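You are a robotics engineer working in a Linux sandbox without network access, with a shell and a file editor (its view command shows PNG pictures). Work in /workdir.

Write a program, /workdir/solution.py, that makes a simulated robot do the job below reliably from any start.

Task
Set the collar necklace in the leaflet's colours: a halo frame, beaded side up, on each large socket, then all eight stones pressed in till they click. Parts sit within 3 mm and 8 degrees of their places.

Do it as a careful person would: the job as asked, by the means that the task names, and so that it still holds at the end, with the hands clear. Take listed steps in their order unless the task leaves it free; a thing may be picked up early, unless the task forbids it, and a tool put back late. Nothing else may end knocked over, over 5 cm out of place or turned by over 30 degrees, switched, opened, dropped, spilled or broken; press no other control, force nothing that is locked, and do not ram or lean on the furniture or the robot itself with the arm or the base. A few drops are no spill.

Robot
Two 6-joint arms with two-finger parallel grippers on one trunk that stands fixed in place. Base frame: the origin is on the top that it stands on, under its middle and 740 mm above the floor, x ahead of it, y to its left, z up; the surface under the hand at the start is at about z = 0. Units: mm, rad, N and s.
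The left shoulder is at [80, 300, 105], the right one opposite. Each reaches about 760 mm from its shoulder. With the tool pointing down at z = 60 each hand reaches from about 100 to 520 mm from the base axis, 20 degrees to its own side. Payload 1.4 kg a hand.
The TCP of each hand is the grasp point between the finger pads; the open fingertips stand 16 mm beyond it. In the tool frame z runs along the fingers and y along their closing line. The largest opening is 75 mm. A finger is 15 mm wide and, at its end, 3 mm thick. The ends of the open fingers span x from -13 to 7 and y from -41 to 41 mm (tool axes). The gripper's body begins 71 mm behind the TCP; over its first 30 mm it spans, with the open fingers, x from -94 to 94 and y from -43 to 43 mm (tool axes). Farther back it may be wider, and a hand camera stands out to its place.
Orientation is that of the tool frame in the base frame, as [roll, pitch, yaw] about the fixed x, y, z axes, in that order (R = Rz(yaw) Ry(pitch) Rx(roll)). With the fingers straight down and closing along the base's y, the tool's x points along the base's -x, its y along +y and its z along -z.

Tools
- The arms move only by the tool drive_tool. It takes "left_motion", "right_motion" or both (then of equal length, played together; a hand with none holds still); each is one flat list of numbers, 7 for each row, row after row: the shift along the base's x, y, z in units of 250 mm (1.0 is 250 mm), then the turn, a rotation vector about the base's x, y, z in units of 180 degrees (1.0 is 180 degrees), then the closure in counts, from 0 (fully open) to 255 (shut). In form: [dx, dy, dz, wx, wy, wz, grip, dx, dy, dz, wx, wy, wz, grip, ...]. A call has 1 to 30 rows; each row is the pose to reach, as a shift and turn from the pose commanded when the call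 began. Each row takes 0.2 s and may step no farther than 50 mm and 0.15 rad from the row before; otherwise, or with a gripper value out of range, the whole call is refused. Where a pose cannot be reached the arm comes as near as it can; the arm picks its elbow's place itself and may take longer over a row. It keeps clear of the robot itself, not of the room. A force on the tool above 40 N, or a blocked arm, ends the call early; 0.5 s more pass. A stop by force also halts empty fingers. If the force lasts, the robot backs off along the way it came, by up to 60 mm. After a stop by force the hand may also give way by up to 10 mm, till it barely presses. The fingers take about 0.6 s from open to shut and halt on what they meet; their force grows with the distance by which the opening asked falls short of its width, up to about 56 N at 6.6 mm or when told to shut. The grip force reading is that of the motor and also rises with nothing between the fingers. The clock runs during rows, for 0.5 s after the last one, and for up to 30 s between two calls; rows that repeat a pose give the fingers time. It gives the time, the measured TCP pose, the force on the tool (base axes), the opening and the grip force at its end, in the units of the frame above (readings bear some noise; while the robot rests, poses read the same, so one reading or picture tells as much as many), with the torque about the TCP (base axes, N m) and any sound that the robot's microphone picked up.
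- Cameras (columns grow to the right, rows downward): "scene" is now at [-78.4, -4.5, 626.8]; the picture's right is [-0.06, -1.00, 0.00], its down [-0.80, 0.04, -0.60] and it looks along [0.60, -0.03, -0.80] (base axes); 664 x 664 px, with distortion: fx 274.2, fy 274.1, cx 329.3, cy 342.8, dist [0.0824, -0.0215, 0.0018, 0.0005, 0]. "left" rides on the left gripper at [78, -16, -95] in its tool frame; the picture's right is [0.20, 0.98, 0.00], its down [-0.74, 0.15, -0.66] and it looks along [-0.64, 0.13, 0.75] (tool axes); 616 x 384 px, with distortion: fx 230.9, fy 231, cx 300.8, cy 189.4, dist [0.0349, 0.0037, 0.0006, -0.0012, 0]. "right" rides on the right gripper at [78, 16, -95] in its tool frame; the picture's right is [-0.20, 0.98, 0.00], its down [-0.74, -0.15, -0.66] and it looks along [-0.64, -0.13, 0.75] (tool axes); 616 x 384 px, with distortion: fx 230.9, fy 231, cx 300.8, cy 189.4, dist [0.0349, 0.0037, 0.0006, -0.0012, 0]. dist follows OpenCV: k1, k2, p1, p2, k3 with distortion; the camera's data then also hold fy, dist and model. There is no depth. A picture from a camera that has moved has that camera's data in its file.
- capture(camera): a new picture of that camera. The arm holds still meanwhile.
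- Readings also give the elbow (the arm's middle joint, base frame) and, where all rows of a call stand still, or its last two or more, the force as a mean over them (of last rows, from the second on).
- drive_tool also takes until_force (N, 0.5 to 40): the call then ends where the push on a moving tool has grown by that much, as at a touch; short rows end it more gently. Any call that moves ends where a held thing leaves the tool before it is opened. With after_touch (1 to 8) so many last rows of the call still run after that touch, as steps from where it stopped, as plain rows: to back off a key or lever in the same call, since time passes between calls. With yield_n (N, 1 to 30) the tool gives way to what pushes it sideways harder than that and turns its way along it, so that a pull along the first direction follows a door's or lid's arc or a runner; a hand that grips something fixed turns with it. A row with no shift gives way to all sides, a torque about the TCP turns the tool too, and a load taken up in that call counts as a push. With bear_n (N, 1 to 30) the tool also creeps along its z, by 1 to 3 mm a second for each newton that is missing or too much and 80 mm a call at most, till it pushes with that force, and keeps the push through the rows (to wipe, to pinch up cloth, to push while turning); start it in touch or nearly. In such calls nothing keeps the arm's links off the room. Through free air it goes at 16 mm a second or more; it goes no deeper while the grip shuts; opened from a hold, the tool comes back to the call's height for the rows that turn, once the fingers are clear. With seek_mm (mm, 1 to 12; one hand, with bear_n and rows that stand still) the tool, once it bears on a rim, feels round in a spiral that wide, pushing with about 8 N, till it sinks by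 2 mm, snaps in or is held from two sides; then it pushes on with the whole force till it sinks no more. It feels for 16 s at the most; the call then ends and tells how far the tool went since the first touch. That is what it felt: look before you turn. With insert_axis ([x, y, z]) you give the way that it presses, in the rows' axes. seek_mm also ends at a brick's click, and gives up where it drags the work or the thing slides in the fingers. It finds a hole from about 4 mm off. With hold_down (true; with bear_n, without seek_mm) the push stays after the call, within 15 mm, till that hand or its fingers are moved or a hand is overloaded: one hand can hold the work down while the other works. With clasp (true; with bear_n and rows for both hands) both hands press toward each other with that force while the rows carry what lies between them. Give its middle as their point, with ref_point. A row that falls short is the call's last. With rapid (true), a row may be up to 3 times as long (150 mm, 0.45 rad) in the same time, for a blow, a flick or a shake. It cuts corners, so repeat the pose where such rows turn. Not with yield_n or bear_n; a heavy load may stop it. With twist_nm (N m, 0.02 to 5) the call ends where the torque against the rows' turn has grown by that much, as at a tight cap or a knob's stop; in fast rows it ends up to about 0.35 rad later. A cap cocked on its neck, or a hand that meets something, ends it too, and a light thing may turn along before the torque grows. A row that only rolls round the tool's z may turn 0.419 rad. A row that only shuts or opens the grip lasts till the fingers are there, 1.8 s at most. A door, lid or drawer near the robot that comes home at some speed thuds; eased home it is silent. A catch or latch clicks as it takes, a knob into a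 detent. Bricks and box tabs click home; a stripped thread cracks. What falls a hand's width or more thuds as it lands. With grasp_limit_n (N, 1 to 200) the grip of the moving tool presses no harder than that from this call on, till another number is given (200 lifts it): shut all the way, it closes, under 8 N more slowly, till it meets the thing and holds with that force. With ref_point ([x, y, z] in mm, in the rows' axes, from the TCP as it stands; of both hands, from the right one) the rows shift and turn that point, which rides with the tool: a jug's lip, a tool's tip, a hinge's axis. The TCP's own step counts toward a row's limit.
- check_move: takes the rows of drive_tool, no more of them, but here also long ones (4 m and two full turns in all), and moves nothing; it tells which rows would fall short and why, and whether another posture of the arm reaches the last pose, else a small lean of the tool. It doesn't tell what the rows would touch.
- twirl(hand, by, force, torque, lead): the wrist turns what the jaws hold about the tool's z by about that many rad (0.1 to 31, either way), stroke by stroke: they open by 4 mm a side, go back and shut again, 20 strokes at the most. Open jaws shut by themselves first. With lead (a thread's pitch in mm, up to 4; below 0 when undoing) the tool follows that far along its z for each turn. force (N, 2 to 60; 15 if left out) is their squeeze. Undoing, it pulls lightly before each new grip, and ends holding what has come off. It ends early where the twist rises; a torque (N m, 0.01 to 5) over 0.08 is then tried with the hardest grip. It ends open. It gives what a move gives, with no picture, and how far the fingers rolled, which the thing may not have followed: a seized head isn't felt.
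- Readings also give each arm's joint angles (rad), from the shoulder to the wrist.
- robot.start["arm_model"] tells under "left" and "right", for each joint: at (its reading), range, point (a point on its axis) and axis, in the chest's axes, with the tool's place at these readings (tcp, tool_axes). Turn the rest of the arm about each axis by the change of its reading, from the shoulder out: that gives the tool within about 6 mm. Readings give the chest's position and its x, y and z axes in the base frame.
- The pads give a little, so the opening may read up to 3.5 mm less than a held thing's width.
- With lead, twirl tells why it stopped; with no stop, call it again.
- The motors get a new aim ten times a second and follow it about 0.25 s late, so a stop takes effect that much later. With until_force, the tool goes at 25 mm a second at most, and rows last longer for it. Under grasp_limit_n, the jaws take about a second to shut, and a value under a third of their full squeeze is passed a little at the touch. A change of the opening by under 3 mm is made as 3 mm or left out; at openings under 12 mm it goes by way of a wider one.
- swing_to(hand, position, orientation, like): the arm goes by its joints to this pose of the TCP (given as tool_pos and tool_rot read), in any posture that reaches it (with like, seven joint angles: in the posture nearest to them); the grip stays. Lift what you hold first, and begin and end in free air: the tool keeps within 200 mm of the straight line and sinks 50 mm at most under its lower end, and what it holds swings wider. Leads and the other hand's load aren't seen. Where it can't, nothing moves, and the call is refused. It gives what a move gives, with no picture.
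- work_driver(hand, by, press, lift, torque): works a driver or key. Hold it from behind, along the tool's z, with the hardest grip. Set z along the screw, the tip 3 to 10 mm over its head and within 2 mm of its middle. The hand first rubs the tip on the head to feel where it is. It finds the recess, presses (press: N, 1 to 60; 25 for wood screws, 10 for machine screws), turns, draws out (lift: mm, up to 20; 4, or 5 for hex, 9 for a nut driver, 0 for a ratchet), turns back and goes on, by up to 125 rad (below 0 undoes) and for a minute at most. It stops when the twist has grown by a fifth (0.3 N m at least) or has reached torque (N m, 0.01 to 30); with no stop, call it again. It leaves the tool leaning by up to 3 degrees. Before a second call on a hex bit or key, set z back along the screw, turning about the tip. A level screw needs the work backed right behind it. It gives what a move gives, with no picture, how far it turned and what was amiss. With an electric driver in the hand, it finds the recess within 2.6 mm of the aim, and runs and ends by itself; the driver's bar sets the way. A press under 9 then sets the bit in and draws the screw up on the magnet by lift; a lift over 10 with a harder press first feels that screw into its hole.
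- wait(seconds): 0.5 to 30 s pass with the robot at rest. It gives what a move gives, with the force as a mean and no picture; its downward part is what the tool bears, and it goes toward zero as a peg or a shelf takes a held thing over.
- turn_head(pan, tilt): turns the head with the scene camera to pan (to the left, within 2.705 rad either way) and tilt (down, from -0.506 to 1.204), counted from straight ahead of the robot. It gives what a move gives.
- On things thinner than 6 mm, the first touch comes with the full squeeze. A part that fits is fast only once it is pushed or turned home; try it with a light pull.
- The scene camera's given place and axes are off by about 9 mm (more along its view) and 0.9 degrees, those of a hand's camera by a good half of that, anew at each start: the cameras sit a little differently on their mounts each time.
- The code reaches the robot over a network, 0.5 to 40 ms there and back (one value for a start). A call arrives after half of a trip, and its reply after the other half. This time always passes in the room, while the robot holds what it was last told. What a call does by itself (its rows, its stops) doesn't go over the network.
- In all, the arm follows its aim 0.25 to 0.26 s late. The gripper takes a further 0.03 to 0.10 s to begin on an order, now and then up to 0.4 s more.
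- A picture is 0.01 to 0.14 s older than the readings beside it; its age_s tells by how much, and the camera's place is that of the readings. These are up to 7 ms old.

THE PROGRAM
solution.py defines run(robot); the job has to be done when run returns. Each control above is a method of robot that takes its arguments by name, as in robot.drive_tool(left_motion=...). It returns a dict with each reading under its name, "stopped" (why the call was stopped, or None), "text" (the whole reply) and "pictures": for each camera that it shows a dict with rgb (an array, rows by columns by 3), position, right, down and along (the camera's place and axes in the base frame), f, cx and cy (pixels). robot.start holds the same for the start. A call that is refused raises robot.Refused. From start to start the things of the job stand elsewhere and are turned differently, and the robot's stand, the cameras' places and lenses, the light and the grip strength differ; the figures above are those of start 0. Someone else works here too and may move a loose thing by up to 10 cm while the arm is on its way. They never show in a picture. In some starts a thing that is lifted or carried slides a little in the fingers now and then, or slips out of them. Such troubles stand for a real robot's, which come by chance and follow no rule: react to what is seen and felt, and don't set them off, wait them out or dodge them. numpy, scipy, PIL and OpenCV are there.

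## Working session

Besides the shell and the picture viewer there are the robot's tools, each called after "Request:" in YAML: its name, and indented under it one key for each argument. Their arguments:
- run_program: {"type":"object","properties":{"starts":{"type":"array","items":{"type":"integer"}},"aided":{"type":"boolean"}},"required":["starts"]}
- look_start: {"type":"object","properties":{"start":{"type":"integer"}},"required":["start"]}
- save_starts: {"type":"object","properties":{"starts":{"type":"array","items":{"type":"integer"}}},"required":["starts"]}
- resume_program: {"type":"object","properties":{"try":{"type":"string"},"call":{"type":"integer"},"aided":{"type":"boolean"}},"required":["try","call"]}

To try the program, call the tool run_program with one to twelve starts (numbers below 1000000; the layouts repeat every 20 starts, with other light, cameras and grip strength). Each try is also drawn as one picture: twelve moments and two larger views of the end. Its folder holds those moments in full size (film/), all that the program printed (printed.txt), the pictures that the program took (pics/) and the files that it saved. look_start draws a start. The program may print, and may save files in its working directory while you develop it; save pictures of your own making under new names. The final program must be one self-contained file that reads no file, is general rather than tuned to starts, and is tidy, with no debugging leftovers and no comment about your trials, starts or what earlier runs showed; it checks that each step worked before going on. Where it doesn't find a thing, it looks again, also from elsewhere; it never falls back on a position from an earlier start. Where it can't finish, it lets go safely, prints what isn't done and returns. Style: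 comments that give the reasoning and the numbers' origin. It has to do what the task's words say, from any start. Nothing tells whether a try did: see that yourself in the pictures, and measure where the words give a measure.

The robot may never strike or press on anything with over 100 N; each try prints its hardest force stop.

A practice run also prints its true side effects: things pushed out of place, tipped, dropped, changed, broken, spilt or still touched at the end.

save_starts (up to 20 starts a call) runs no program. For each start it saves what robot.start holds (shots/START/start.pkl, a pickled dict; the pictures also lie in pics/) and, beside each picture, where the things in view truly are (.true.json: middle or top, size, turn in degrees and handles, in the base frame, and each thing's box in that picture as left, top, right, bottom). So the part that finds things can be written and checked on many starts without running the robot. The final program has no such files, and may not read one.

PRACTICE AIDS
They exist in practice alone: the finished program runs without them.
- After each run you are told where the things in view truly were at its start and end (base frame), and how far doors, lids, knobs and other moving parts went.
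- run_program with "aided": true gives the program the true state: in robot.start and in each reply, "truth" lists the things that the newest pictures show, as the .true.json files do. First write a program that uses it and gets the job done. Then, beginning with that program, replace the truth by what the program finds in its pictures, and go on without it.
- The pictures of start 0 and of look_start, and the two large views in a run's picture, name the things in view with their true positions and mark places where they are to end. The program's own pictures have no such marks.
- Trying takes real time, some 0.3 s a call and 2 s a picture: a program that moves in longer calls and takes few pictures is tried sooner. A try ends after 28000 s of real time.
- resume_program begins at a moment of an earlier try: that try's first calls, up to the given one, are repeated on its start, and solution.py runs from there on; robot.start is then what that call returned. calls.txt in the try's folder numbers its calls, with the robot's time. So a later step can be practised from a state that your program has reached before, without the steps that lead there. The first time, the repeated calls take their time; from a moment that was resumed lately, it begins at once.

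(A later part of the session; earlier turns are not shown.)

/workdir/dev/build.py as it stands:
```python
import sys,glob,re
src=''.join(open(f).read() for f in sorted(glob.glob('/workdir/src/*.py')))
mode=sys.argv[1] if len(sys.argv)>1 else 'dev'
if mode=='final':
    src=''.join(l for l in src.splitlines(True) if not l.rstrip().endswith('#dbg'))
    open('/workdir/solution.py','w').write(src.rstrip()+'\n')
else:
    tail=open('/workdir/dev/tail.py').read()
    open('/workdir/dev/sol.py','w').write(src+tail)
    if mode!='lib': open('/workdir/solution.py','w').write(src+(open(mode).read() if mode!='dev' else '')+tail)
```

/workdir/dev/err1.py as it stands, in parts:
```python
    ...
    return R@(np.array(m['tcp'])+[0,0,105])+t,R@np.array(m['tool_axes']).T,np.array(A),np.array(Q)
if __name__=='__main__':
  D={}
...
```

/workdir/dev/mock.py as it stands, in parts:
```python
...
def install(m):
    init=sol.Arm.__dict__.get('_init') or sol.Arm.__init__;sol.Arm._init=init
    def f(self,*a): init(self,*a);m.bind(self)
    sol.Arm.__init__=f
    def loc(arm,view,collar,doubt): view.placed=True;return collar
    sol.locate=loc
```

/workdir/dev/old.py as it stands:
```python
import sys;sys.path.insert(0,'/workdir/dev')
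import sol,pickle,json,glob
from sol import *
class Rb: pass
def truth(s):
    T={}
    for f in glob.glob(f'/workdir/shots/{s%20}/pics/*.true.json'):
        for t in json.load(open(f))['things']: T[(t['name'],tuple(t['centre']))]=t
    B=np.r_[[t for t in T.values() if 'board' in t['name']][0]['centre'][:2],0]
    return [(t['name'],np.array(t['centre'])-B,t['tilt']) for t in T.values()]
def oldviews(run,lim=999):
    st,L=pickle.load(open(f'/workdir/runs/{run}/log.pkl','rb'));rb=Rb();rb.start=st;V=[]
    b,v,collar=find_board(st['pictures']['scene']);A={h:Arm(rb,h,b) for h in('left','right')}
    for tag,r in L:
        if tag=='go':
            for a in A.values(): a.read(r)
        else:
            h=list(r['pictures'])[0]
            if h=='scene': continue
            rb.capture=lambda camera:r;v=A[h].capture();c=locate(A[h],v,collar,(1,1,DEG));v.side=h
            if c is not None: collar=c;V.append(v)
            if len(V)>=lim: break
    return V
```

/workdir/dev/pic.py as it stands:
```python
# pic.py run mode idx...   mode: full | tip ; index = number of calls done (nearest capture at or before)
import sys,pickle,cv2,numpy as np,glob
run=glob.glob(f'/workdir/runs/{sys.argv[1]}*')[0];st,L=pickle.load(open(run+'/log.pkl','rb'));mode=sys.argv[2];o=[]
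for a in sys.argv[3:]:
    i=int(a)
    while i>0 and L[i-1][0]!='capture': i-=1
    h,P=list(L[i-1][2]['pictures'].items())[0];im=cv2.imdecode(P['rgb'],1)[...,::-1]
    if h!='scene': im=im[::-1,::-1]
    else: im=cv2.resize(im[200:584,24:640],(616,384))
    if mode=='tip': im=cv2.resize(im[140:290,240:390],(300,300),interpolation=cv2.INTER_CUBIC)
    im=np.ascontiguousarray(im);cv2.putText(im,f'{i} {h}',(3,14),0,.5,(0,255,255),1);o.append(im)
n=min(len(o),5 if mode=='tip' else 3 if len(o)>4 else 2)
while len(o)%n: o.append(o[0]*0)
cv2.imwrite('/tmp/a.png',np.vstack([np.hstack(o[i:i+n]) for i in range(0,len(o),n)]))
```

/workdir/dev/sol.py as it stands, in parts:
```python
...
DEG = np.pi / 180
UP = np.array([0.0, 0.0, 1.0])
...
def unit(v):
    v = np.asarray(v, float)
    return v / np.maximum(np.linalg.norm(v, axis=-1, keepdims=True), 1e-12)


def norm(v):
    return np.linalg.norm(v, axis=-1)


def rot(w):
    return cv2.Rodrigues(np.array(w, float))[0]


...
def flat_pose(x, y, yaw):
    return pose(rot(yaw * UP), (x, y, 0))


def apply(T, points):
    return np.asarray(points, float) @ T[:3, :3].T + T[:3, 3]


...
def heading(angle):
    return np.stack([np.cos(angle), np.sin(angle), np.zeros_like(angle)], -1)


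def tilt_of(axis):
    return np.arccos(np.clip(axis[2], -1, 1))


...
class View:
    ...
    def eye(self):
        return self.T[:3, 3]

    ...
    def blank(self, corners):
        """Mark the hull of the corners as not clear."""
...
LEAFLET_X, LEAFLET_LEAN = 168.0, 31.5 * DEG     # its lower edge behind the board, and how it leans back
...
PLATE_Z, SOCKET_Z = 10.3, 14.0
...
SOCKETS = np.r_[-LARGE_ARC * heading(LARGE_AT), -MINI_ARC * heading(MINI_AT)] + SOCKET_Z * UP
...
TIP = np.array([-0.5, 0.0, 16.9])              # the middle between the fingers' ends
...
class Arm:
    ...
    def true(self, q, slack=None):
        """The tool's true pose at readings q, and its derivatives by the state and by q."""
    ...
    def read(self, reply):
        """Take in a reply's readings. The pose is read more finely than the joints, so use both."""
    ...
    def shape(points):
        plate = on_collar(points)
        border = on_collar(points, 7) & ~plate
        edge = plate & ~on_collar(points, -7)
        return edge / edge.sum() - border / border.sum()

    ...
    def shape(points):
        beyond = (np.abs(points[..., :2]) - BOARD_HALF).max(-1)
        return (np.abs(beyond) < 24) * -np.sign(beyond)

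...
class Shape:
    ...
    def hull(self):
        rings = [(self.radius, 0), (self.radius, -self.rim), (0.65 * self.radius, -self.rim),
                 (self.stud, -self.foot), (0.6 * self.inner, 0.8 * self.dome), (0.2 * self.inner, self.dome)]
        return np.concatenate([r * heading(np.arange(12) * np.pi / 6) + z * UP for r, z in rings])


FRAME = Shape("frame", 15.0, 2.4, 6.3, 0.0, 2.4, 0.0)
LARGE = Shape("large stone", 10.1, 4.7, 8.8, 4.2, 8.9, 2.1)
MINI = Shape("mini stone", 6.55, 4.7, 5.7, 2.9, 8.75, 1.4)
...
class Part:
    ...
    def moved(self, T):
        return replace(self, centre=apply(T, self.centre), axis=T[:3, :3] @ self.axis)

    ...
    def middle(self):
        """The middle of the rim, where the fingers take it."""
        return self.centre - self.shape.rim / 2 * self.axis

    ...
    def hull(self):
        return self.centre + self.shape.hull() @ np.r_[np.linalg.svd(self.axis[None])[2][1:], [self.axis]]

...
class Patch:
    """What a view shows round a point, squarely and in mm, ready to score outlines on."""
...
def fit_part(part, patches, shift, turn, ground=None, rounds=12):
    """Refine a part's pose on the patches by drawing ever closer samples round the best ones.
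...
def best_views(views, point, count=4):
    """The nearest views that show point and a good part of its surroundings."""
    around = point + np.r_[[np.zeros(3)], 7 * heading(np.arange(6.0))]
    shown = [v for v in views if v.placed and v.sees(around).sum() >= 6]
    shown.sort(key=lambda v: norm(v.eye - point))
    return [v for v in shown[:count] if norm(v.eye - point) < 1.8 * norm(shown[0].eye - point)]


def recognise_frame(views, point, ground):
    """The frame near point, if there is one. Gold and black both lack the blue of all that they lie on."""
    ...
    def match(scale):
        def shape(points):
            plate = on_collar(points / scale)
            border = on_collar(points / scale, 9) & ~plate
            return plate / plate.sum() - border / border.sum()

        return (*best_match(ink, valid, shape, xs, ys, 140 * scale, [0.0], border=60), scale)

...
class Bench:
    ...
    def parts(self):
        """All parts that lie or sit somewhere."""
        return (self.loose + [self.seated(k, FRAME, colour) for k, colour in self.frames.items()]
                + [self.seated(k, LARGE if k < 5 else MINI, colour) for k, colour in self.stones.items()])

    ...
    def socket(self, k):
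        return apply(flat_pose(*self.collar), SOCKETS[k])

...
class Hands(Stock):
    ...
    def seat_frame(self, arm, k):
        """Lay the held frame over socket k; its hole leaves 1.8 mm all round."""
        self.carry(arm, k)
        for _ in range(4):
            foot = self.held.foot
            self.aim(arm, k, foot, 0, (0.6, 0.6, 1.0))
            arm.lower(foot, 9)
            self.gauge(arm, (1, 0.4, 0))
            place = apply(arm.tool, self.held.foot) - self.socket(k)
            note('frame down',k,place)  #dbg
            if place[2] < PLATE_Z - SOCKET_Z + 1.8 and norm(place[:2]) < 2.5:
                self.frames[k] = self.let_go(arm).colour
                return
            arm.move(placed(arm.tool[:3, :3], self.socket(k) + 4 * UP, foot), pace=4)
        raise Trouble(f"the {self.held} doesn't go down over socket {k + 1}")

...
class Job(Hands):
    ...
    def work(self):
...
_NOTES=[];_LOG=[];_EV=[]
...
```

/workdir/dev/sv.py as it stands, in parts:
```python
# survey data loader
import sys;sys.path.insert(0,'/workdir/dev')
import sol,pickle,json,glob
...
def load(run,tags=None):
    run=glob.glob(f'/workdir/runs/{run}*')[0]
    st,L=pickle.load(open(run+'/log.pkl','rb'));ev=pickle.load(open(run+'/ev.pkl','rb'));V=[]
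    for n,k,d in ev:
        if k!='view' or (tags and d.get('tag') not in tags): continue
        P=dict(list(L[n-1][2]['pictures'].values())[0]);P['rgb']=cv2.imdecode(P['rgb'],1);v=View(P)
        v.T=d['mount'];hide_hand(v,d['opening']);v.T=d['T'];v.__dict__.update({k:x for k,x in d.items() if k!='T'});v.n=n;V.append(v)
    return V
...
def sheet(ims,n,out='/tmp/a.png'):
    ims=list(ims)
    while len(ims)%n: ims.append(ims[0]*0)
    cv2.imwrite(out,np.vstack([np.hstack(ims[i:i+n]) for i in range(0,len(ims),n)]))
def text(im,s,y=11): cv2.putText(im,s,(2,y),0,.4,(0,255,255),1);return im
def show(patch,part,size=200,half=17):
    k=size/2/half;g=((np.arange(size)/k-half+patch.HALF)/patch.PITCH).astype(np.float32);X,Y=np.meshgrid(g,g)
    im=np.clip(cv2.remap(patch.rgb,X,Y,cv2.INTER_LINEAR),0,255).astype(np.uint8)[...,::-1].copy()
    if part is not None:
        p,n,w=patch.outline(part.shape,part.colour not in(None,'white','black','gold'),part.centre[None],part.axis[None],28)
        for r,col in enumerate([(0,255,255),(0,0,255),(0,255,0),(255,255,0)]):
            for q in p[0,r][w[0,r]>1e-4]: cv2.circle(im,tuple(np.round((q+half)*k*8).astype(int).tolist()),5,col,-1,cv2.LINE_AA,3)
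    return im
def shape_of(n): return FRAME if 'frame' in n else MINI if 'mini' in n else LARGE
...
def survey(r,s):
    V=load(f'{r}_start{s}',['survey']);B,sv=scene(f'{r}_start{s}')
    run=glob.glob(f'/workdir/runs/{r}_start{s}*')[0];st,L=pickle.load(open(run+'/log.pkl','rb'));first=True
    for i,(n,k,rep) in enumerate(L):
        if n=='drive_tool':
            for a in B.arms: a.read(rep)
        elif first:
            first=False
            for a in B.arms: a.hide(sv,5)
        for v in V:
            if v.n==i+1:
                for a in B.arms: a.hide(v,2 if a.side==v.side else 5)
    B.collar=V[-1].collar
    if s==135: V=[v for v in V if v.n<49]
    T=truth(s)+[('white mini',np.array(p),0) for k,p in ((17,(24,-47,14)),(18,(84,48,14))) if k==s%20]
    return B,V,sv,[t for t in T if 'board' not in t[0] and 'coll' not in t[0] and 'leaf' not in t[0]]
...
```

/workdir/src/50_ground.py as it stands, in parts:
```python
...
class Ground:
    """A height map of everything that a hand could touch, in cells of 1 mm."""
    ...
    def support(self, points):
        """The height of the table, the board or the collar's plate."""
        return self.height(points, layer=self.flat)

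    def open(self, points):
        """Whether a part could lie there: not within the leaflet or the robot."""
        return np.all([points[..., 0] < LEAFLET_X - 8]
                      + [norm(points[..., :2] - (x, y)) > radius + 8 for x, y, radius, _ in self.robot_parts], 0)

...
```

```bash
cd /workdir; python3 - <<'E'
p='src/50_ground.py';s=open(p).read()
s=s.replace('''        """Whether a part could lie there: not within the leaflet or the robot."""
        return np.all([points[..., 0] < LEAFLET_X - 8]''','''        """Whether a part could lie there: between the mast and the leaflet, and not within the robot."""
        return np.all([points[..., 0] < LEAFLET_X - 8, points[..., 0] > self.robot_parts[0][0] + 20]''')
open(p,'w').write(s)
E
python3 dev/build.py dev; cat > dev/world.py <<'E'
# logic test: kinematic mock + perception oracle.  usage: world.py layouts...
import sys;sys.path.insert(0,'/workdir/dev')
from mock import *
import sv,io,contextlib
class World(Mock):
    def __init__(s,l):
        super().__init__(l);s.parts=[];s.held=None;s.seat={};s.hits=[]
        T=true_parts(l)+[('white mini',np.array(p,float),0) for k,p in ((17,(24,-47,14)),(18,(84,48,14)),(13,(49,-7,14)),(0,(40,30,14)),(14,(100,150,14))) if k==l]
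        rng=np.random.default_rng(l+int(sys.argv[0]=='x'))
        for n,c,t in T:
            if not any(w in n for w in('frame','snap','mini')): continue
            sh=sv.shape_of(n);ax=rot(heading(rng.uniform(0,6.3))*t*DEG)@UP
            s.parts.append(Part(sh,n.split()[0],c+ax*(.4 if sh is FRAME else 2.3 if sh is LARGE else 2.8),ax,.6))
    def contact(s,a,q):
        if s.held and s.held[0] is a:
            for _ in range(3):
                T,_,J=a.true(q);p=s.held[1].moved(T);low=p.hull[:,2].min();d=norm((s.job.socket(slice(0,8))-p.foot)[:,:2])
                floor=s.G.support(p.centre)-(1.5 if tilt_of(p.axis)>.15 else .5)
                if d.min()<2 and p.shape is not FRAME:
                    floor=SOCKET_Z-2.6
                    if low<floor-12: s.heard='snap'
                if low<floor: q=q.copy();q[1]+=(floor-low)/J[2,1]
        return q
    def grip(s,a,w):
        if s.held and s.held[0] is a:
            r=s.held[1].shape.radius
            if w<2*r: return 2*r-2
            p=s.held[1].moved(a.tool);s.held=None;t=tilt_of(p.axis)/DEG
            if p.shape is not FRAME:
                t=0 if t<12 else 33 if t<75 else 90 if t<100 else 165;p.axis=unit(p.axis*[1,1,0]+1e-9)*np.sin(t*DEG)+np.cos(t*DEG)*UP
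                p.centre=p.centre+(s.G.support(p.centre)-p.hull[:,2].min())*UP
            s.parts.append(p)
        elif w<1:
            for p in s.parts:
                if norm(p.middle-apply(a.tool,TIP))<5: s.parts.remove(p);h=p.moved(np.linalg.inv(a.tool));h.axis=unit(h.axis*[1,0,1]);s.held=a,h;return 2*p.shape.radius-2
        return w
    def drive_tool(s,**k):
        r=super().drive_tool(**k)
        return r
def go(l,patch=None):
    m=World(l);install(m);fb=sol.__dict__.setdefault('_fb',sol.find_board);found=fb(m.start['pictures']['scene']);sol.find_board=lambda p:found
    def loc(arm,view,collar,doubt): view.placed=True;arm.spread=arm.spread*0+np.eye(30)*1e-9;return collar
    sol.locate=loc
    def rec(frame):
        def f(views,point,ground):
            if not best_views(views,point): return None
            for p in m.parts:
                if (p.shape is FRAME)==frame and norm(p.middle[:2]-point[:2])<8: return replace(p,colour=p.colour if p.axis[2]>-.3 else None)
        return f
    sol.recognise_frame,sol.recognise_stone=rec(True),rec(False)
    sol.hints=lambda v,g,lo,hi:[[(1,p.middle) for p in m.parts if (p.shape is FRAME)==f and (p.centre[:2]>lo).all() and (p.centre[:2]<hi).all()] for f in(True,False)]
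    sol.fit_part=lambda part,*a,**k:replace(part,score=.6)
    sol.Patch=lambda *a:None
    sol.read_leaflet=lambda v:(['gold','black']*2+['gold'],'teal pink purple pink teal white red white'.split())
    sol._NOTES.clear();sol._EV.clear();j=m.job=sol.Job(m);m.G=Ground(found[2],[]);t=time.time();out=io.StringIO()
    if patch: patch(m,j)
    with contextlib.redirect_stdout(out): j.work()
    N=sol._NOTES;open(f'/tmp/notes{l}.txt','w').write('\n'.join(N))
    g=[n.split() for n in N if '] grip' in n];d=[n for n in N if '] down' in n]
    print(l,'calls',m.calls,'cpu %.0f'%(time.time()-t),len(j.frames),len(j.stones),'restages',len(d),'grip costs',' '.join(x[[i for i,w in enumerate(x) if w in('frame','stone')][0]+1][:3] for x in g),'|',' '.join(x for x in out.getvalue().splitlines() if not x.startswith('{'))[:500],flush=True)
if __name__=='__main__':
    for l in sys.argv[1:]:
        try: go(int(l))
        except Exception:
            import traceback;print(l,traceback.format_exc()[-700:]);open(f'/tmp/notes{l}.txt','w').write('\n'.join(sol._NOTES))
E
export OMP_NUM_THREADS=1 OPENBLAS_NUM_THREADS=1; timeout 500 python3 dev/world.py 7 > /tmp/o0 & timeout 500 python3 dev/world.py 16 > /tmp/o1; wait; cat /tmp/o0 /tmp/o1
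```

```text
7 calls 1130 cpu 65 5 0 restages 9 grip costs 0.4 0.4 0.3 0.5 0.4 1.0 0.2 0.3 0.6 0.4 0.2 0.4 0.7 0.6 | Setback: the teal large stone doesn't click into socket 1. Setback: the teal large stone doesn't click into socket 1. Setback: the teal large stone doesn't click into socket 1. Setback: the teal large stone doesn't click into socket 1. Setback: the teal large stone doesn't click into socket 1. Setback: the teal large stone doesn't click into socket 1. Setback: the teal large stone doesn't click into socket 1. Setback: the teal large stone doesn't click into socket 1. Setback: the teal large ston
16 calls 1260 cpu 84 5 1 restages 11 grip costs 27. 27. 1.0 1.0 0.5 0.4 0.5 1.4 0.4 1.0 0.6 0.7 1.0 0.7 0.6 0.7 1.0 | Setback: the teal large stone doesn't click into socket 1. Setback: the pink large stone doesn't click into socket 2. Setback: the pink large stone doesn't click into socket 2. Setback: the pink large stone doesn't click into socket 2. Setback: the pink large stone doesn't click into socket 2. Setback: the pink large stone doesn't click into socket 2. Setback: the pink large stone doesn't click into socket 2. Setback: the pink large stone doesn't click into socket 2. Setback: the pink large ston
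```

```bash
cd /workdir; sed -i "s/^    sol.Patch=lambda \*a:None/    sol.Patch=lambda *a:None;sol.Arm.press=lambda s,*a:{'heard':'snap'}/" dev/world.py
export OMP_NUM_THREADS=1 OPENBLAS_NUM_THREADS=1; timeout 570 python3 dev/world.py 0 2 4 6 8 10 12 14 16 18 > /tmp/o0 & timeout 570 python3 dev/world.py 1 3 5 7 9 11 13 15 17 19 > /tmp/o1; wait; cat /tmp/o0 /tmp/o1 | cut -c1-420
```

```text
0 calls 443 cpu 62 5 8 restages 1 grip costs 0.7 0.9 1.1 0.4 0.5 0.6 0.7 0.3 0.3 1.4 0.0 0.7 0.5 0.4 | 
2 calls 478 cpu 60 5 8 restages 2 grip costs 1.4 0.2 1.0 0.6 0.3 0.4 0.4 1.3 0.3 0.3 0.2 0.5 1.4 0.4 0.6 | 
4 calls 534 cpu 69 5 8 restages 4 grip costs 0.3 0.2 0.6 0.8 1.2 0.3 0.5 7.9 0.4 0.5 0.4 0.0 1.0 0.0 1.1 0.8 0.4 | 
6 calls 505 cpu 65 5 8 restages 2 grip costs 0.0 0.4 0.4 0.3 0.5 0.5 0.2 0.6 2.4 0.2 0.3 1.4 0.5 0.9 0.7 | 
8 calls 431 cpu 67 5 8 restages 0 grip costs 0.4 0.5 0.7 0.6 0.5 0.4 1.6 0.4 0.6 0.5 0.4 0.2 1.6 | 
10 calls 484 cpu 69 5 8 restages 2 grip costs 2.6 0.5 0.8 1.2 0.3 0.5 0.6 0.2 0.5 0.4 0.7 2.8 0.5 0.9 0.5 | 
12 calls 487 cpu 74 5 8 restages 2 grip costs 0.4 0.5 0.6 0.6 0.5 0.7 0.6 0.4 0.9 0.3 1.9 0.2 inf 14. 0.5 0.1 | 
14 calls 471 cpu 44 5 8 restages 2 grip costs 0.4 0.3 0.7 0.7 0.8 1.0 0.7 0.2 0.8 0.9 0.5 1.3 1.1 0.9 0.8 | 
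1 calls 474 cpu 64 5 8 restages 2 grip costs 1.9 0.1 0.4 0.5 0.7 0.6 0.5 0.5 0.9 0.2 0.0 0.2 0.3 0.6 0.4 | 
3 calls 457 cpu 65 5 8 restages 1 grip costs 0.2 0.6 0.9 1.0 1.0 1.0 0.4 0.7 0.1 1.5 1.0 0.7 1.5 1.0 | 
5 calls 423 cpu 64 5 8 restages 0 grip costs 0.4 0.5 0.9 0.6 0.5 1.6 0.6 0.4 0.9 0.0 0.3 1.1 0.4 | 
7 calls 416 cpu 53 5 8 restages 0 grip costs 0.4 0.4 0.3 0.5 0.4 1.0 0.4 0.2 0.0 0.2 0.8 0.3 0.4 | 
9 calls 412 cpu 51 5 8 restages 0 grip costs 1.0 0.9 0.5 0.5 0.5 0.5 0.5 0.4 0.0 0.5 0.5 1.4 0.2 | 
11 calls 454 cpu 64 5 8 restages 1 grip costs 0.1 0.3 0.4 0.5 0.6 1.1 0.5 0.0 0.7 1.3 0.7 0.6 0.5 0.4 | 
13 calls 477 cpu 65 5 8 restages 2 grip costs 0.0 0.1 0.4 0.4 0.3 0.5 0.4 1.2 0.7 0.6 0.0 0.3 0.6 0.5 0.1 | 
15 calls 528 cpu 66 5 8 restages 3 grip costs 0.4 27. 0.1 0.6 1.0 0.6 0.5 0.2 8.6 0.2 0.2 0.3 0.0 0.5 0.8 0.0 | 
```

Request:
run_program:
  starts: [7]
  aided: true

```text
start 7: the program ran to its end; ended at 1184 s after 926 calls; force stops 0; side effects: none; picture: runs/015_start7/film.png
truly, at the start (base frame, mm): gold halo frame middle [337.0, 133.0, 17.0], turned -90.0 degrees; black halo frame middle [337.0, 189.0, 17.0], turned -90.0 degrees; gold halo frame middle [337.0, -193.0, 17.0], turned -90.0 degrees; black halo frame middle [337.0, -137.0, 17.0], turned -90.0 degrees; gold halo frame middle [281.0, 189.0, 17.0], turned -90.0 degrees; teal snap stone middle [444.0, 22.0, 15.0], turned 51.0 degrees; pink snap stone middle [431.0, 117.0, 15.0], turned 57.0 degrees; purple snap stone middle [348.0, -65.0, 17.0], turned 49.0 degrees; pink snap stone middle [249.0, -68.0, 15.0], turned 131.0 degrees; teal snap stone middle [187.0, -17.0, 15.0], turned 64.0 degrees; white mini snap middle [189.0, 195.0, 14.0], turned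 14.0 degrees; red mini snap middle [175.0, -68.0, 18.0], turned -178.0 degrees; white mini snap middle [415.0, -205.0, 14.0], turned -136.0 degrees; necklace project board middle [317.0, -2.0, 9.0], turned -90.0 degrees; collar necklace middle [313.0, -2.0, 11.0], turned -90.0 degrees; necklace leaflet middle [587.0, -2.0, 133.0], turned -90.0 degrees
truly, at the end (base frame, mm): gold halo frame middle [264.0, 2.0, 12.0], turned -66.0 degrees; black halo frame middle [272.0, 40.0, 12.0], turned -21.0 degrees; gold halo frame middle [298.0, -65.0, 12.0], turned -81.0 degrees; black halo frame middle [273.0, -36.0, 12.0], turned -121.0 degrees; gold halo frame middle [298.0, 69.0, 12.0], turned -111.0 degrees; teal snap stone middle [298.0, 69.0, 17.0], turned 124.0 degrees; pink snap stone middle [273.0, 40.0, 17.0], turned 58.0 degrees; purple snap stone middle [264.0, 2.0, 17.0], turned 77.0 degrees; pink snap stone middle [273.0, -36.0, 17.0], turned -176.0 degrees; teal snap stone middle [298.0, -65.0, 17.0], turned 109.0 degrees; white mini snap middle [235.0, 40.0, 16.0], turned 60.0 degrees; red mini snap middle [229.0, 2.0, 16.0], turned 124.0 degrees; white mini snap middle [235.0, -36.0, 16.0], turned -90.0 degrees; collar necklace middle [313.0, 2.0, 11.0], turned -90.0 degrees; necklace project board middle [316.0, -2.0, 9.0], turned -90.0 degrees
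Setback: the teal large stone isn't where it was.
Setback: the pink large stone doesn't click into socket 4.
Setback: the teal large stone doesn't click into socket 5.
{0: 'gold', 1: 'black', 2: 'gold', 3: 'black', 4: 'gold'} {0: 'teal', 1: 'pink', 2: 'purple', 3: 'pink', 4: 'teal', 5: 'white', 6: 'red', 7: 'white'}
calls 926 real s 782 cpu 117
```

View /workdir/runs/015_start7/film.png

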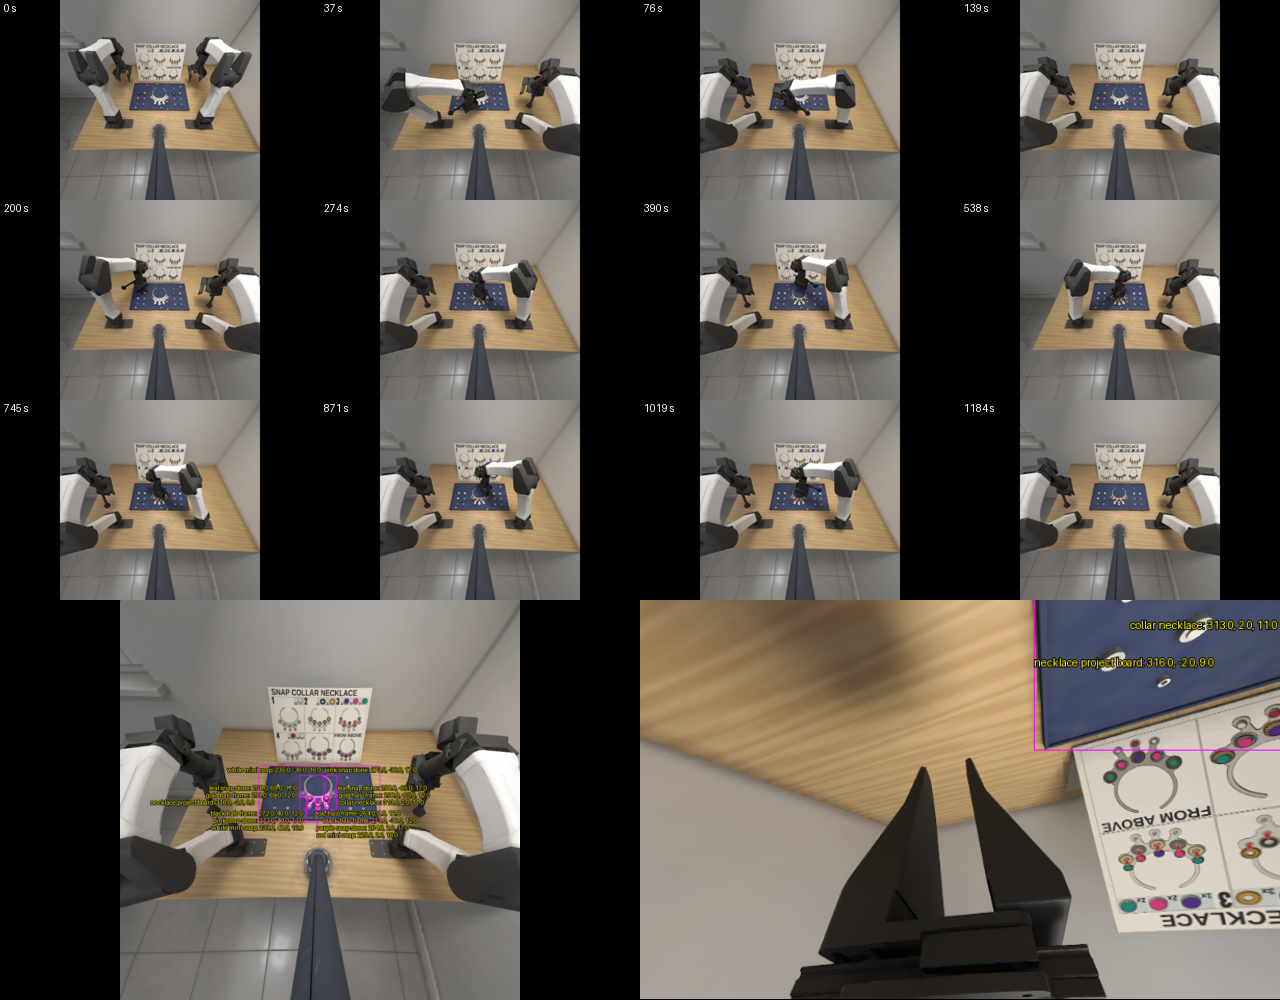

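```bash
cd /workdir; grep -E 'handle|down|press|!!|collar' runs/015_start7/notes.txt | cut -c1-130 | tail -95
```

```text
[450] stud down 3 0 [-0.2  -0.54 -2.7 ]
[451] press 12 None [-0.14 -0.32 -4.04] [1.0, 1.3, 11.4] None
[452] press 18 None [-0.18 -0.4  -5.21] [0.8, 1.1, 15.9] None
[453] press 24 None [-0.1  -0.38 -5.68] [0.7, 1.0, 20.7] None
[454] press 30 None [-1.8  -1.97 -7.31] [0.1, 0.2, 24.5] None
[468] stud down 3 0 [-0.19 -0.31 -2.95]
[469] press 12 None [-0.3  -0.31 -4.07] [-0.9, -1.3, 9.7] None
[470] press 18 None [-0.56 -0.38 -5.3 ] [-0.9, 0.0, 15.9] None
[471] press 24 None [-0.5  -0.55 -5.77] [0.1, 0.4, 20.6] None
[472] press 30 None [-2.06 -2.06 -7.28] [1.1, 1.6, 26.4] None
[485] stud down 3 1 [-0.8   0.28 -3.09]
[486] press 12 None [-0.75  0.48 -4.32] [-2.4, -0.1, 11.4] None
[487] press 18 None [-0.72  0.61 -5.36] [-1.5, -0.7, 16.3] None
[488] press 24 None [-0.91  0.31 -5.86] [1.1, 0.8, 20.6] None
[489] press 30 None [-2.15 -1.2  -7.41] [2.2, 1.4, 24.4] None
[503] stud down 3 -1 [-0.71 -0.54 -2.97]
[504] press 12 None [-0.37 -0.42 -4.21] [-0.2, -0.8, 9.9] None
[505] press 18 None [-0.22 -0.02 -5.41] [-0.3, 0.2, 15.2] None
[506] press 24 None [-0.17 -0.09 -5.88] [1.1, -0.5, 19.8] None
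[507] press 30 None [-1.49 -1.51 -7.3 ] [0.1, 1.1, 24.9] None
[520] stud down 3 0 [-0.61 -0.48 -3.14]
[521] press 12 None [-0.52 -0.37 -4.22] [-0.7, -1.2, 10.3] None
[522] press 18 None [-0.1   0.17 -5.39] [2.3, 0.8, 15.0] None
[523] press 24 None [-0.17  0.02 -5.84] [1.1, 0.8, 18.7] None
[524] press 30 None [-1.45 -1.32 -7.48] [0.3, 0.9, 24.0] None
[533] stud down 3 2 [ 0.8   1.56 -1.61]
[534] press 12 None [-0.05  0.84 -4.61] [-1.2, -0.7, 9.1] None
[535] press 18 None [ 0.22  1.15 -5.18] [-0.8, 0.5, 13.5] None
[536] press 24 None [ 0.05  1.04 -5.93] [0.5, 0.3, 17.8] None
[537] press 30 None [-0.58  0.38 -6.77] [1.0, 2.1, 23.0] None
[544] stud down 3 -2 [-0.59 -1.02 -2.83]
[545] press 12 None [-0.35 -0.64 -4.33] [-0.5, -1.0, 9.6] None
[546] press 18 None [-0.06 -0.47 -5.01] [-0.8, 0.6, 12.9] None
[547] press 24 None [ 0.13 -0.09 -6.01] [2.2, 3.1, 18.1] None
[548] press 30 None [-0.68 -1.07 -7.06] [1.1, 1.6, 23.6] None
[550] !!  the pink large stone doesn't click into socket 4
[551] down [ -60. -100.    8.] 0.61 0.35 0.00
[568] == handle pink large stone [ -59.65 -101.07   16.9 ] 0.00 -> 3
[598] stud down 3 0 [-0.44 -0.76 -2.79]
[599] press 12 None [-0.62 -0.72 -4.03] [0.1, -0.3, 11.9] None
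[600] press 18 snap [-0.5  -0.62 -5.07] [1.5, 2.3, 18.2] None
[611] == handle teal large stone [-129.92  -15.06   16.9 ] 0.00 -> 4
[643] stud down 4 0 [ 0.49 -0.29 -2.47]
[644] press 12 None [ 0.72 -0.76 -3.91] [-1.7, -1.6, 9.4] None
[645] press 18 None [ 0.86 -0.83 -5.07] [0.6, 1.2, 15.4] None
[646] press 24 None [ 0.93 -1.06 -5.84] [0.7, 0.3, 20.8] None
[647] press 30 None [-0.76 -2.47 -7.29] [0.2, 0.0, 25.6] None
[658] stud down 4 0 [ 0.29 -0.42 -2.48]
[659] press 12 None [ 0.76 -0.65 -4.14] [-1.3, -1.7, 9.1] None
[660] press 18 None [ 0.72 -0.82 -5.43] [-1.1, 0.1, 14.7] None
[661] press 24 None [ 0.52 -1.11 -6.04] [1.5, 3.0, 21.4] None
[662] press 30 None [-0.92 -2.53 -7.66] [2.3, 2.3, 25.4] None
[672] stud down 4 1 [ 0.27 -0.52 -3.04]
[673] press 12 None [ 0.65 -0.59 -4.48] [-1.8, -0.8, 10.2] None
[674] press 18 None [ 0.78 -0.76 -5.51] [0.1, 0.0, 16.1] None
[675] press 24 None [ 0.72 -0.85 -5.97] [-0.1, 0.3, 20.6] None
[676] press 30 None [-0.63 -2.09 -7.7 ] [1.8, 3.2, 24.8] None
[687] stud down 4 -1 [-0.01 -0.94 -2.73]
[688] press 12 None [ 0.85 -0.65 -4.24] [2.3, 1.8, 11.8] None
[689] press 18 None [ 0.81 -0.72 -5.36] [0.8, 0.1, 14.0] None
[690] press 24 None [ 0.56 -0.68 -5.88] [1.7, 0.7, 20.8] None
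[691] press 30 None [-1.01 -2.22 -7.7 ] [2.0, 0.8, 24.2] None
[706] stud down 4 0 [-0.32 -1.11 -2.71]
[707] press 12 None [-0.03 -1.23 -4.03] [-2.0, -1.3, 9.9] None
[708] press 18 None [ 0.26 -0.89 -5.21] [1.3, 0.5, 16.1] None
[709] press 24 None [ 0.18 -1.19 -6.14] [2.0, 1.6, 21.2] None
[710] press 30 None [-1.17 -2.59 -7.58] [2.3, 0.9, 24.5] None
[729] stud down 4 2 [-0.72 -0.92 -2.89]
[730] press 12 None [-0.53 -0.87 -4.13] [-1.4, -1.1, 9.2] None
[731] press 18 None [-0.24 -0.78 -5.21] [1.0, 0.2, 14.2] None
[732] press 24 None [ 0.01 -0.78 -6.09] [0.5, 0.2, 19.9] None
[733] press 30 None [-1.27 -2.16 -7.81] [2.3, 1.7, 23.9] None
[742] stud down 4 -2 [-0.79 -0.99 -2.86]
[743] press 12 None [-0.62 -1.27 -4.  ] [-2.3, -3.1, 9.6] None
[744] press 18 None [ 0.09 -0.81 -5.  ] [1.5, 1.7, 14.4] None
[745] press 24 None [ 0.49 -0.95 -6.26] [-0.7, 0.8, 19.7] None
[746] press 30 None [-0.47 -1.56 -7.47] [2.6, 1.4, 23.0] None
[748] !!  the teal large stone doesn't click into socket 5
[749] down [-100.  -80.    8.] 0.62 0.23 0.00
[767] == handle teal large stone [-101.09  -80.93   16.9 ] 0.00 -> 4
[798] stud down 4 0 [ 0.34 -1.15 -2.09]
[799] press 12 None [-0.04 -1.24 -3.56] [-0.9, -0.5, 10.5] None
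[800] press 18 snap [-0.3  -0.77 -4.66] [0.9, -0.5, 15.8] None
[812] == handle white mini stone [-128.04  196.62   16.75] 0.00 -> 5
[837] stud down 5 0 [ 1.25  0.91 -3.64]
[838] press 12 None [ 1.44  1.33 -4.67] [-1.4, 0.7, 11.8] None
[839] press 18 snap [ 1.35  1.27 -6.14] [1.4, -2.8, 17.5] None
[850] == handle red mini stone [-141.71  -66.31   20.75] 0.00 -> 6
[877] stud down 6 0 [-0.31 -1.55 -3.7 ]
[878] press 12 None [-0.12 -2.11 -4.79] [-1.3, -2.4, 10.7] None
[879] press 18 snap [ 0.19 -2.23 -6.09] [-0.2, -0.5, 17.3] None
[890] == handle white mini stone [  97.95 -203.17   16.75] 0.00 -> 7
[919] stud down 7 0 [-0.19  0.3  -3.13]
[920] press 12 None [-0.53  0.5  -3.92] [1.2, 0.7, 10.9] None
[921] press 18 snap [-0.59  0.61 -5.04] [-0.8, -0.6, 16.0] None
```

```bash
cd /workdir; cat > dev/brief.py <<'E'
# brief.py RUN : one line per handled part
import sys,glob,re
for run in sorted(glob.glob(f'/workdir/runs/{sys.argv[1]}*')):
    print('##',run.split('/')[-1]);line=''
    for n in open(run+'/notes.txt'):
        n=re.sub(r'\s+',' ',n.strip()).replace('[ ','[').replace(' ]',']');m=re.match(r'\[(\d+)\] (.*)',n)
        if not m: continue
        i,t=m.groups()
        if t.startswith('== '): print(line);line=f'{i} '+t[10:].replace(' stone','').replace(' large','L').replace(' mini','M');g=0
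        elif t.startswith('grip'): line+=' g'+t[t.rfind(' ',0,t.find('(')-1):].replace("'",'').replace(' ','')
        elif t.startswith('gauge'):
            g+=1
            if g==1: line+=' h'+t[6:t.find(']')+1]
            else:
                d=[float(x) for x in re.findall(r'\[(.*?)\]',t)[1].split()]
                if max(map(abs,d))>.5: line+=f' SL{i}{d[:2]}'
        elif t.startswith('stud down') or t.startswith('frame down'): line+=f' d{i}'+t[t.find('['):]
        elif t.startswith('press'):
            if 'snap' in t: line+=' SNAP'+t.split()[1]
        elif t.startswith('down'): line+=' SET'+t[4:]
        elif t.startswith('!!'): line+=f' !!{i}'+t[2:]
        elif t.startswith('Trace'): line+=' TRACEBACK'
    print(line)
E
python3 dev/brief.py 015 | cut -c1-330; grep gauge runs/015_start7/notes.txt | sed -n '28,36p' | cut -c1-170; python3 dev/pic.py 015 tip 425 450 468 598 601 643 658 798 837 877
```

```text
## 015_start7

69 gold frame [-36.18 191.04 17.55] 0.61 -> 0 g0.25(left,-30,0) h[-2.22 0.47 14.54] SL82[-0.64, -0.55] d95[0.15 0.49 -3.74]
98 black frame [20.13 191.21 17.85] 0.87 -> 1 g0.47(left,-60,0) h[-0.94 -0.1 14.] d118[-0.4 0.64 -3.29]
121 gold frame [20.16 135.07 17.57] 1.09 -> 2 g0.36(left,-60,0) h[-1.52 0.28 14.8] d156[0.09 0.62 -4.02]
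159 black frame [20.18 -135.02 17.64] 1.45 -> 3 g0.59(right,60,0) h[-1.94 -0.58 14.25] SL173[-0.82, 0.55] d195[0.11 0.12 -3.23]
198 gold frame [20.16 -191.09 17.64] 1.18 -> 4 g0.40(right,60,0) h[-0.42 0.26 13.99] d226[-0.33 -0.25 -3.16]
236 tealL [127.18 24.11 16.47] 2.26 -> 0 g1.06(left,-90,-10) !!239 the teal large stone isn't where it was
267 tealL [67.68 101.46 16.75] 22.27 -> 0 g1.09(left,-75,0) h[-1.88 -0.21 12.86] SET [60. 170. 8.] 1.42 -22.42 0.00
304 tealL [59.24 171.08 16.9] 0.00 -> 0 g0.58(left,-60,0) h[-1.04 0.14 13.96] d330[-0.46 0.18 -2.71] SNAP18
342 pinkL [114.04 118.98 16.9] 0.00 -> 1 g0.66(left,-45,0) h[-0.38 -0.11 13.6] d366[-0.62 0.31 -3.04] SNAP18
380 purpleL [30.34 -62.14 18.21] 2.65 -> 2 g0.44(right,33,0) h[-1.04 -0.3 13.91] d413[-0.24 -0.16 -2.5] SNAP18
426 pinkL [-68.24 -66.08 16.9] 0.00 -> 3 g0.23(right,30,0) h[-1.16 0.26 13.24] d450[-0.2 -0.54 -2.7] d468[-0.19 -0.31 -2.95] SL485[-0.22, 0.86] d485[-0.8 0.28 -3.09] SL503[0.19, -0.71] d503[-0.71 -0.54 -2.97] d520[-0.61 -0.48 -3.14] d533[0.8 1.56 -1.61] SL544[-0.6, -0.75] d544[-0.59 -1.02 -2.83] !!550 the pink large stone doesn'
568 pinkL [-59.65 -101.07 16.9] 0.00 -> 3 g0.51(right,21,0) h[-0.43 0.04 13.84] SL588[-0.39, -0.57] d598[-0.44 -0.76 -2.79] SNAP18
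611 tealL [-129.92 -15.06 16.9] 0.00 -> 4 g0.50(right,30,0) h[-1.38 -0.37 13.34] d643[0.49 -0.29 -2.47] d658[0.29 -0.42 -2.48] d672[0.27 -0.52 -3.04] d687[-0.01 -0.94 -2.73] d706[-0.32 -1.11 -2.71] d729[-0.72 -0.92 -2.89] d742[-0.79 -0.99 -2.86] !!748 the teal large stone doesn't click into socket 5 SET [-100. -80. 8.] 0.62 0.23
767 tealL [-101.09 -80.93 16.9] 0.00 -> 4 g0.59(right,30,0) h[-0.28 0.21 13.53] SL793[0.09, -0.51] d798[0.34 -1.15 -2.09] SNAP18
812 whiteM [-128.04 196.62 16.75] 0.00 -> 5 g1.16(left,-60,0) h[0.15 -0.1 13.86] SL832[-0.16, 0.79] d837[1.25 0.91 -3.64] SNAP18
850 redM [-141.71 -66.31 20.75] 0.00 -> 6 g0.84(right,60,0) h[0.03 -0.03 13.73] SL863[0.02, -0.58] SL877[0.23, -0.52] d877[-0.31 -1.55 -3.7] SNAP18
890 whiteM [97.95 -203.17 16.75] 0.00 -> 7 g0.86(right,15,0) h[-0.77 -0.12 13.66] SL911[-0.65, -0.64] SL919[0.41, 0.66] d919[-0.19 0.3 -3.13] SNAP18
[352] gauge [-0.38 -0.11 13.6 ] [-0.11 -0.11  0.  ] 0.29 w 18.40 free [-0.57  0.15  0.51] [ 1.4  -3.22  0.  ] 0.41
[354] gauge [-0.35 -0.01 13.6 ] [ 0.03  0.1  -0.  ] 0.28 w 18.40 free [-0.85  0.16  0.85] [ 1.43 -3.53  0.  ] 0.38
[357] gauge [-0.53  0.06 13.6 ] [-0.18  0.07 -0.  ] 0.23 w 18.40 free [-0.19  0.03  0.46] [ 2.49 -4.03  0.  ] 0.34
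[366] gauge [-0.23 -0.36 13.6 ] [ 0.3  -0.42 -0.  ] 0.28 w 18.40 free [-0.64  0.15  1.22] [3.38 1.89 0.  ] 0.39
[404] gauge [-1.04 -0.3  13.91] [-0.46 -0.3  -0.  ] 0.25 w 18.40 free [-0.23 -0.01  0.4 ] [0.25 0.86 0.01] 0.28
[406] gauge [-0.97 -0.21 13.91] [ 0.07  0.1  -0.  ] 0.18 w 18.40 free [-0.69  0.28  1.59] [-3.93  4.15 -0.18] 0.30
[409] gauge [-1.06 -0.21 13.91] [-0.09 -0.   -0.  ] 0.20 w 18.40 free [-0.69  0.01  1.5 ] [2.08 3.55 0.1 ] 0.35
[413] gauge [-0.93 -0.22 13.91] [ 0.13 -0.01  0.  ] 0.26 w 18.40 free [-0.22 -0.2   0.95] [-0.78  4.92 -0.04] 0.42
[440] gauge [-1.16  0.26 13.24] [-0.61  0.26 -0.  ] 0.20 w 18.50 free [ 0.02 -0.02 -0.35] [11.41 -2.76  0.07] 0.35
```

View /tmp/a.png

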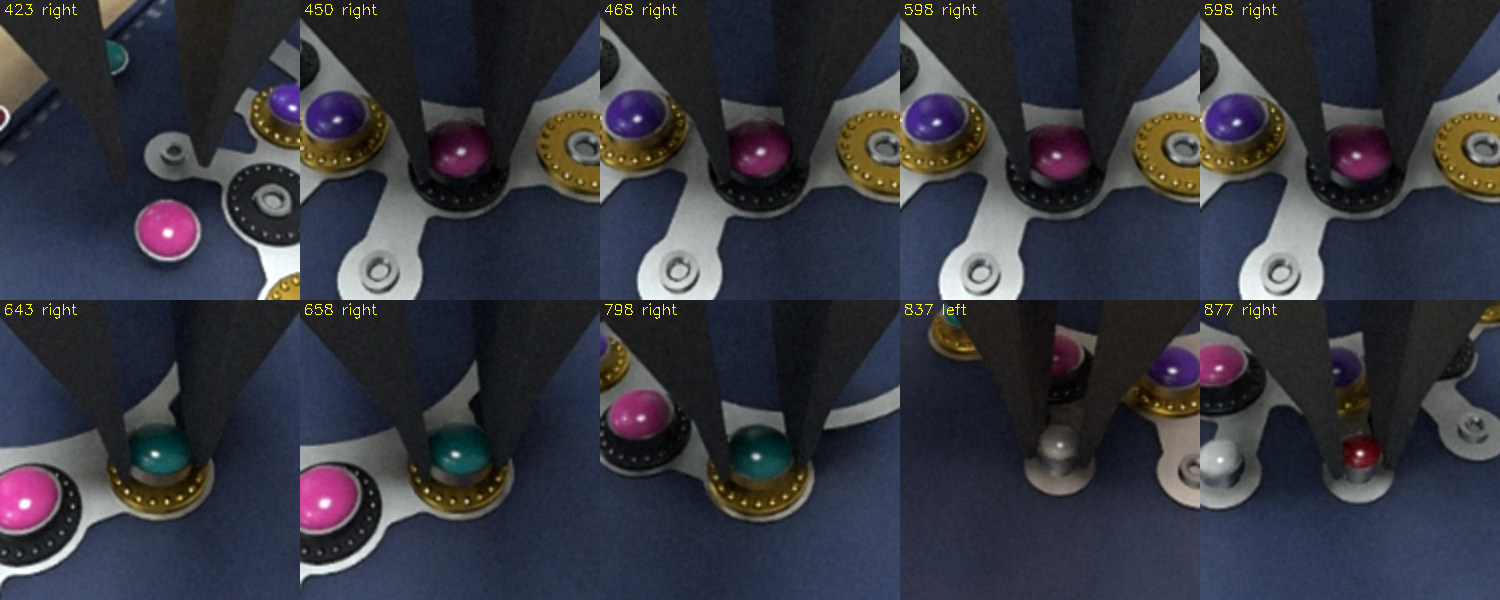

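```bash
cd /workdir; cat >> dev/sv.py <<'E'
def held_of(v):
    h=dict(v.held);h['shape']={s.name:s for s in(FRAME,LARGE,MINI)}[h['shape']];return Part(**h)
def own(v):
    w=copy(v);w.T=v.mount;return w
E
cat > /tmp/g.py <<'E'
import sys,time;sys.path.insert(0,'/workdir/dev')
from sv import *
sol._ECHO=1
V=load('015_start7');ims=[]
for n,k in ((321,0),(357,1),(409,2),(445,3),(588,3),(632,4),(357,2),(409,3)):
    v=[v for v in V if v.n>=n and v.tag=='seat'][0];T=v.T@np.linalg.inv(v.mount);h=held_of(v).moved(T);c=v.clear.copy();v.blank(h.hull)
    p=apply(flat_pose(*v.collar),SOCKETS[k]);p[2]=12.7;print(n,k,p,end=' ');f=recognise_frame([v],p,Ground(v.collar,[]));v.clear=c
for n in (352,404,440,588,629,785,826,863,905,450,643,877):
    v=[v for v in V if v.n>=n and v.held][0];h=held_of(v);P=Patch(own(v),h.middle);f=fit_part(h,[P],(1,.5,.3),.15,rounds=14)
    P.rgb=P.rgb*1.8;ims+=[text(show(P,None,190,13),str(v.n)),text(show(P,f,190,13),f'{np.cross(h.axis,f.axis)[:2]/DEG} {f.score:.2f}')]
sheet(ims,8)
E
python3 /tmp/g.py
```

```text
321 0 [-19.16  67.35  12.7 ] 357 1 [-44.26  37.98  12.7 ] 409 2 [-53.63   0.62  12.7 ] 445 3 [-44.79 -36.72  12.7 ] 588 3 [-41.8  -36.54  12.7 ] 632 4 [-16.2  -65.81  12.7 ] 357 2 [-53.29   0.29  12.7 ] [0] frame? [-54.55   1.85  13.08] 0.40 1.13 [ 0.29 -1.  ]
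409 3 [-44.62 -37.07  12.7 ] [0] frame? [-45.35 -37.63  12.48] 0.70 1.27 [-0.05  0.05]
```

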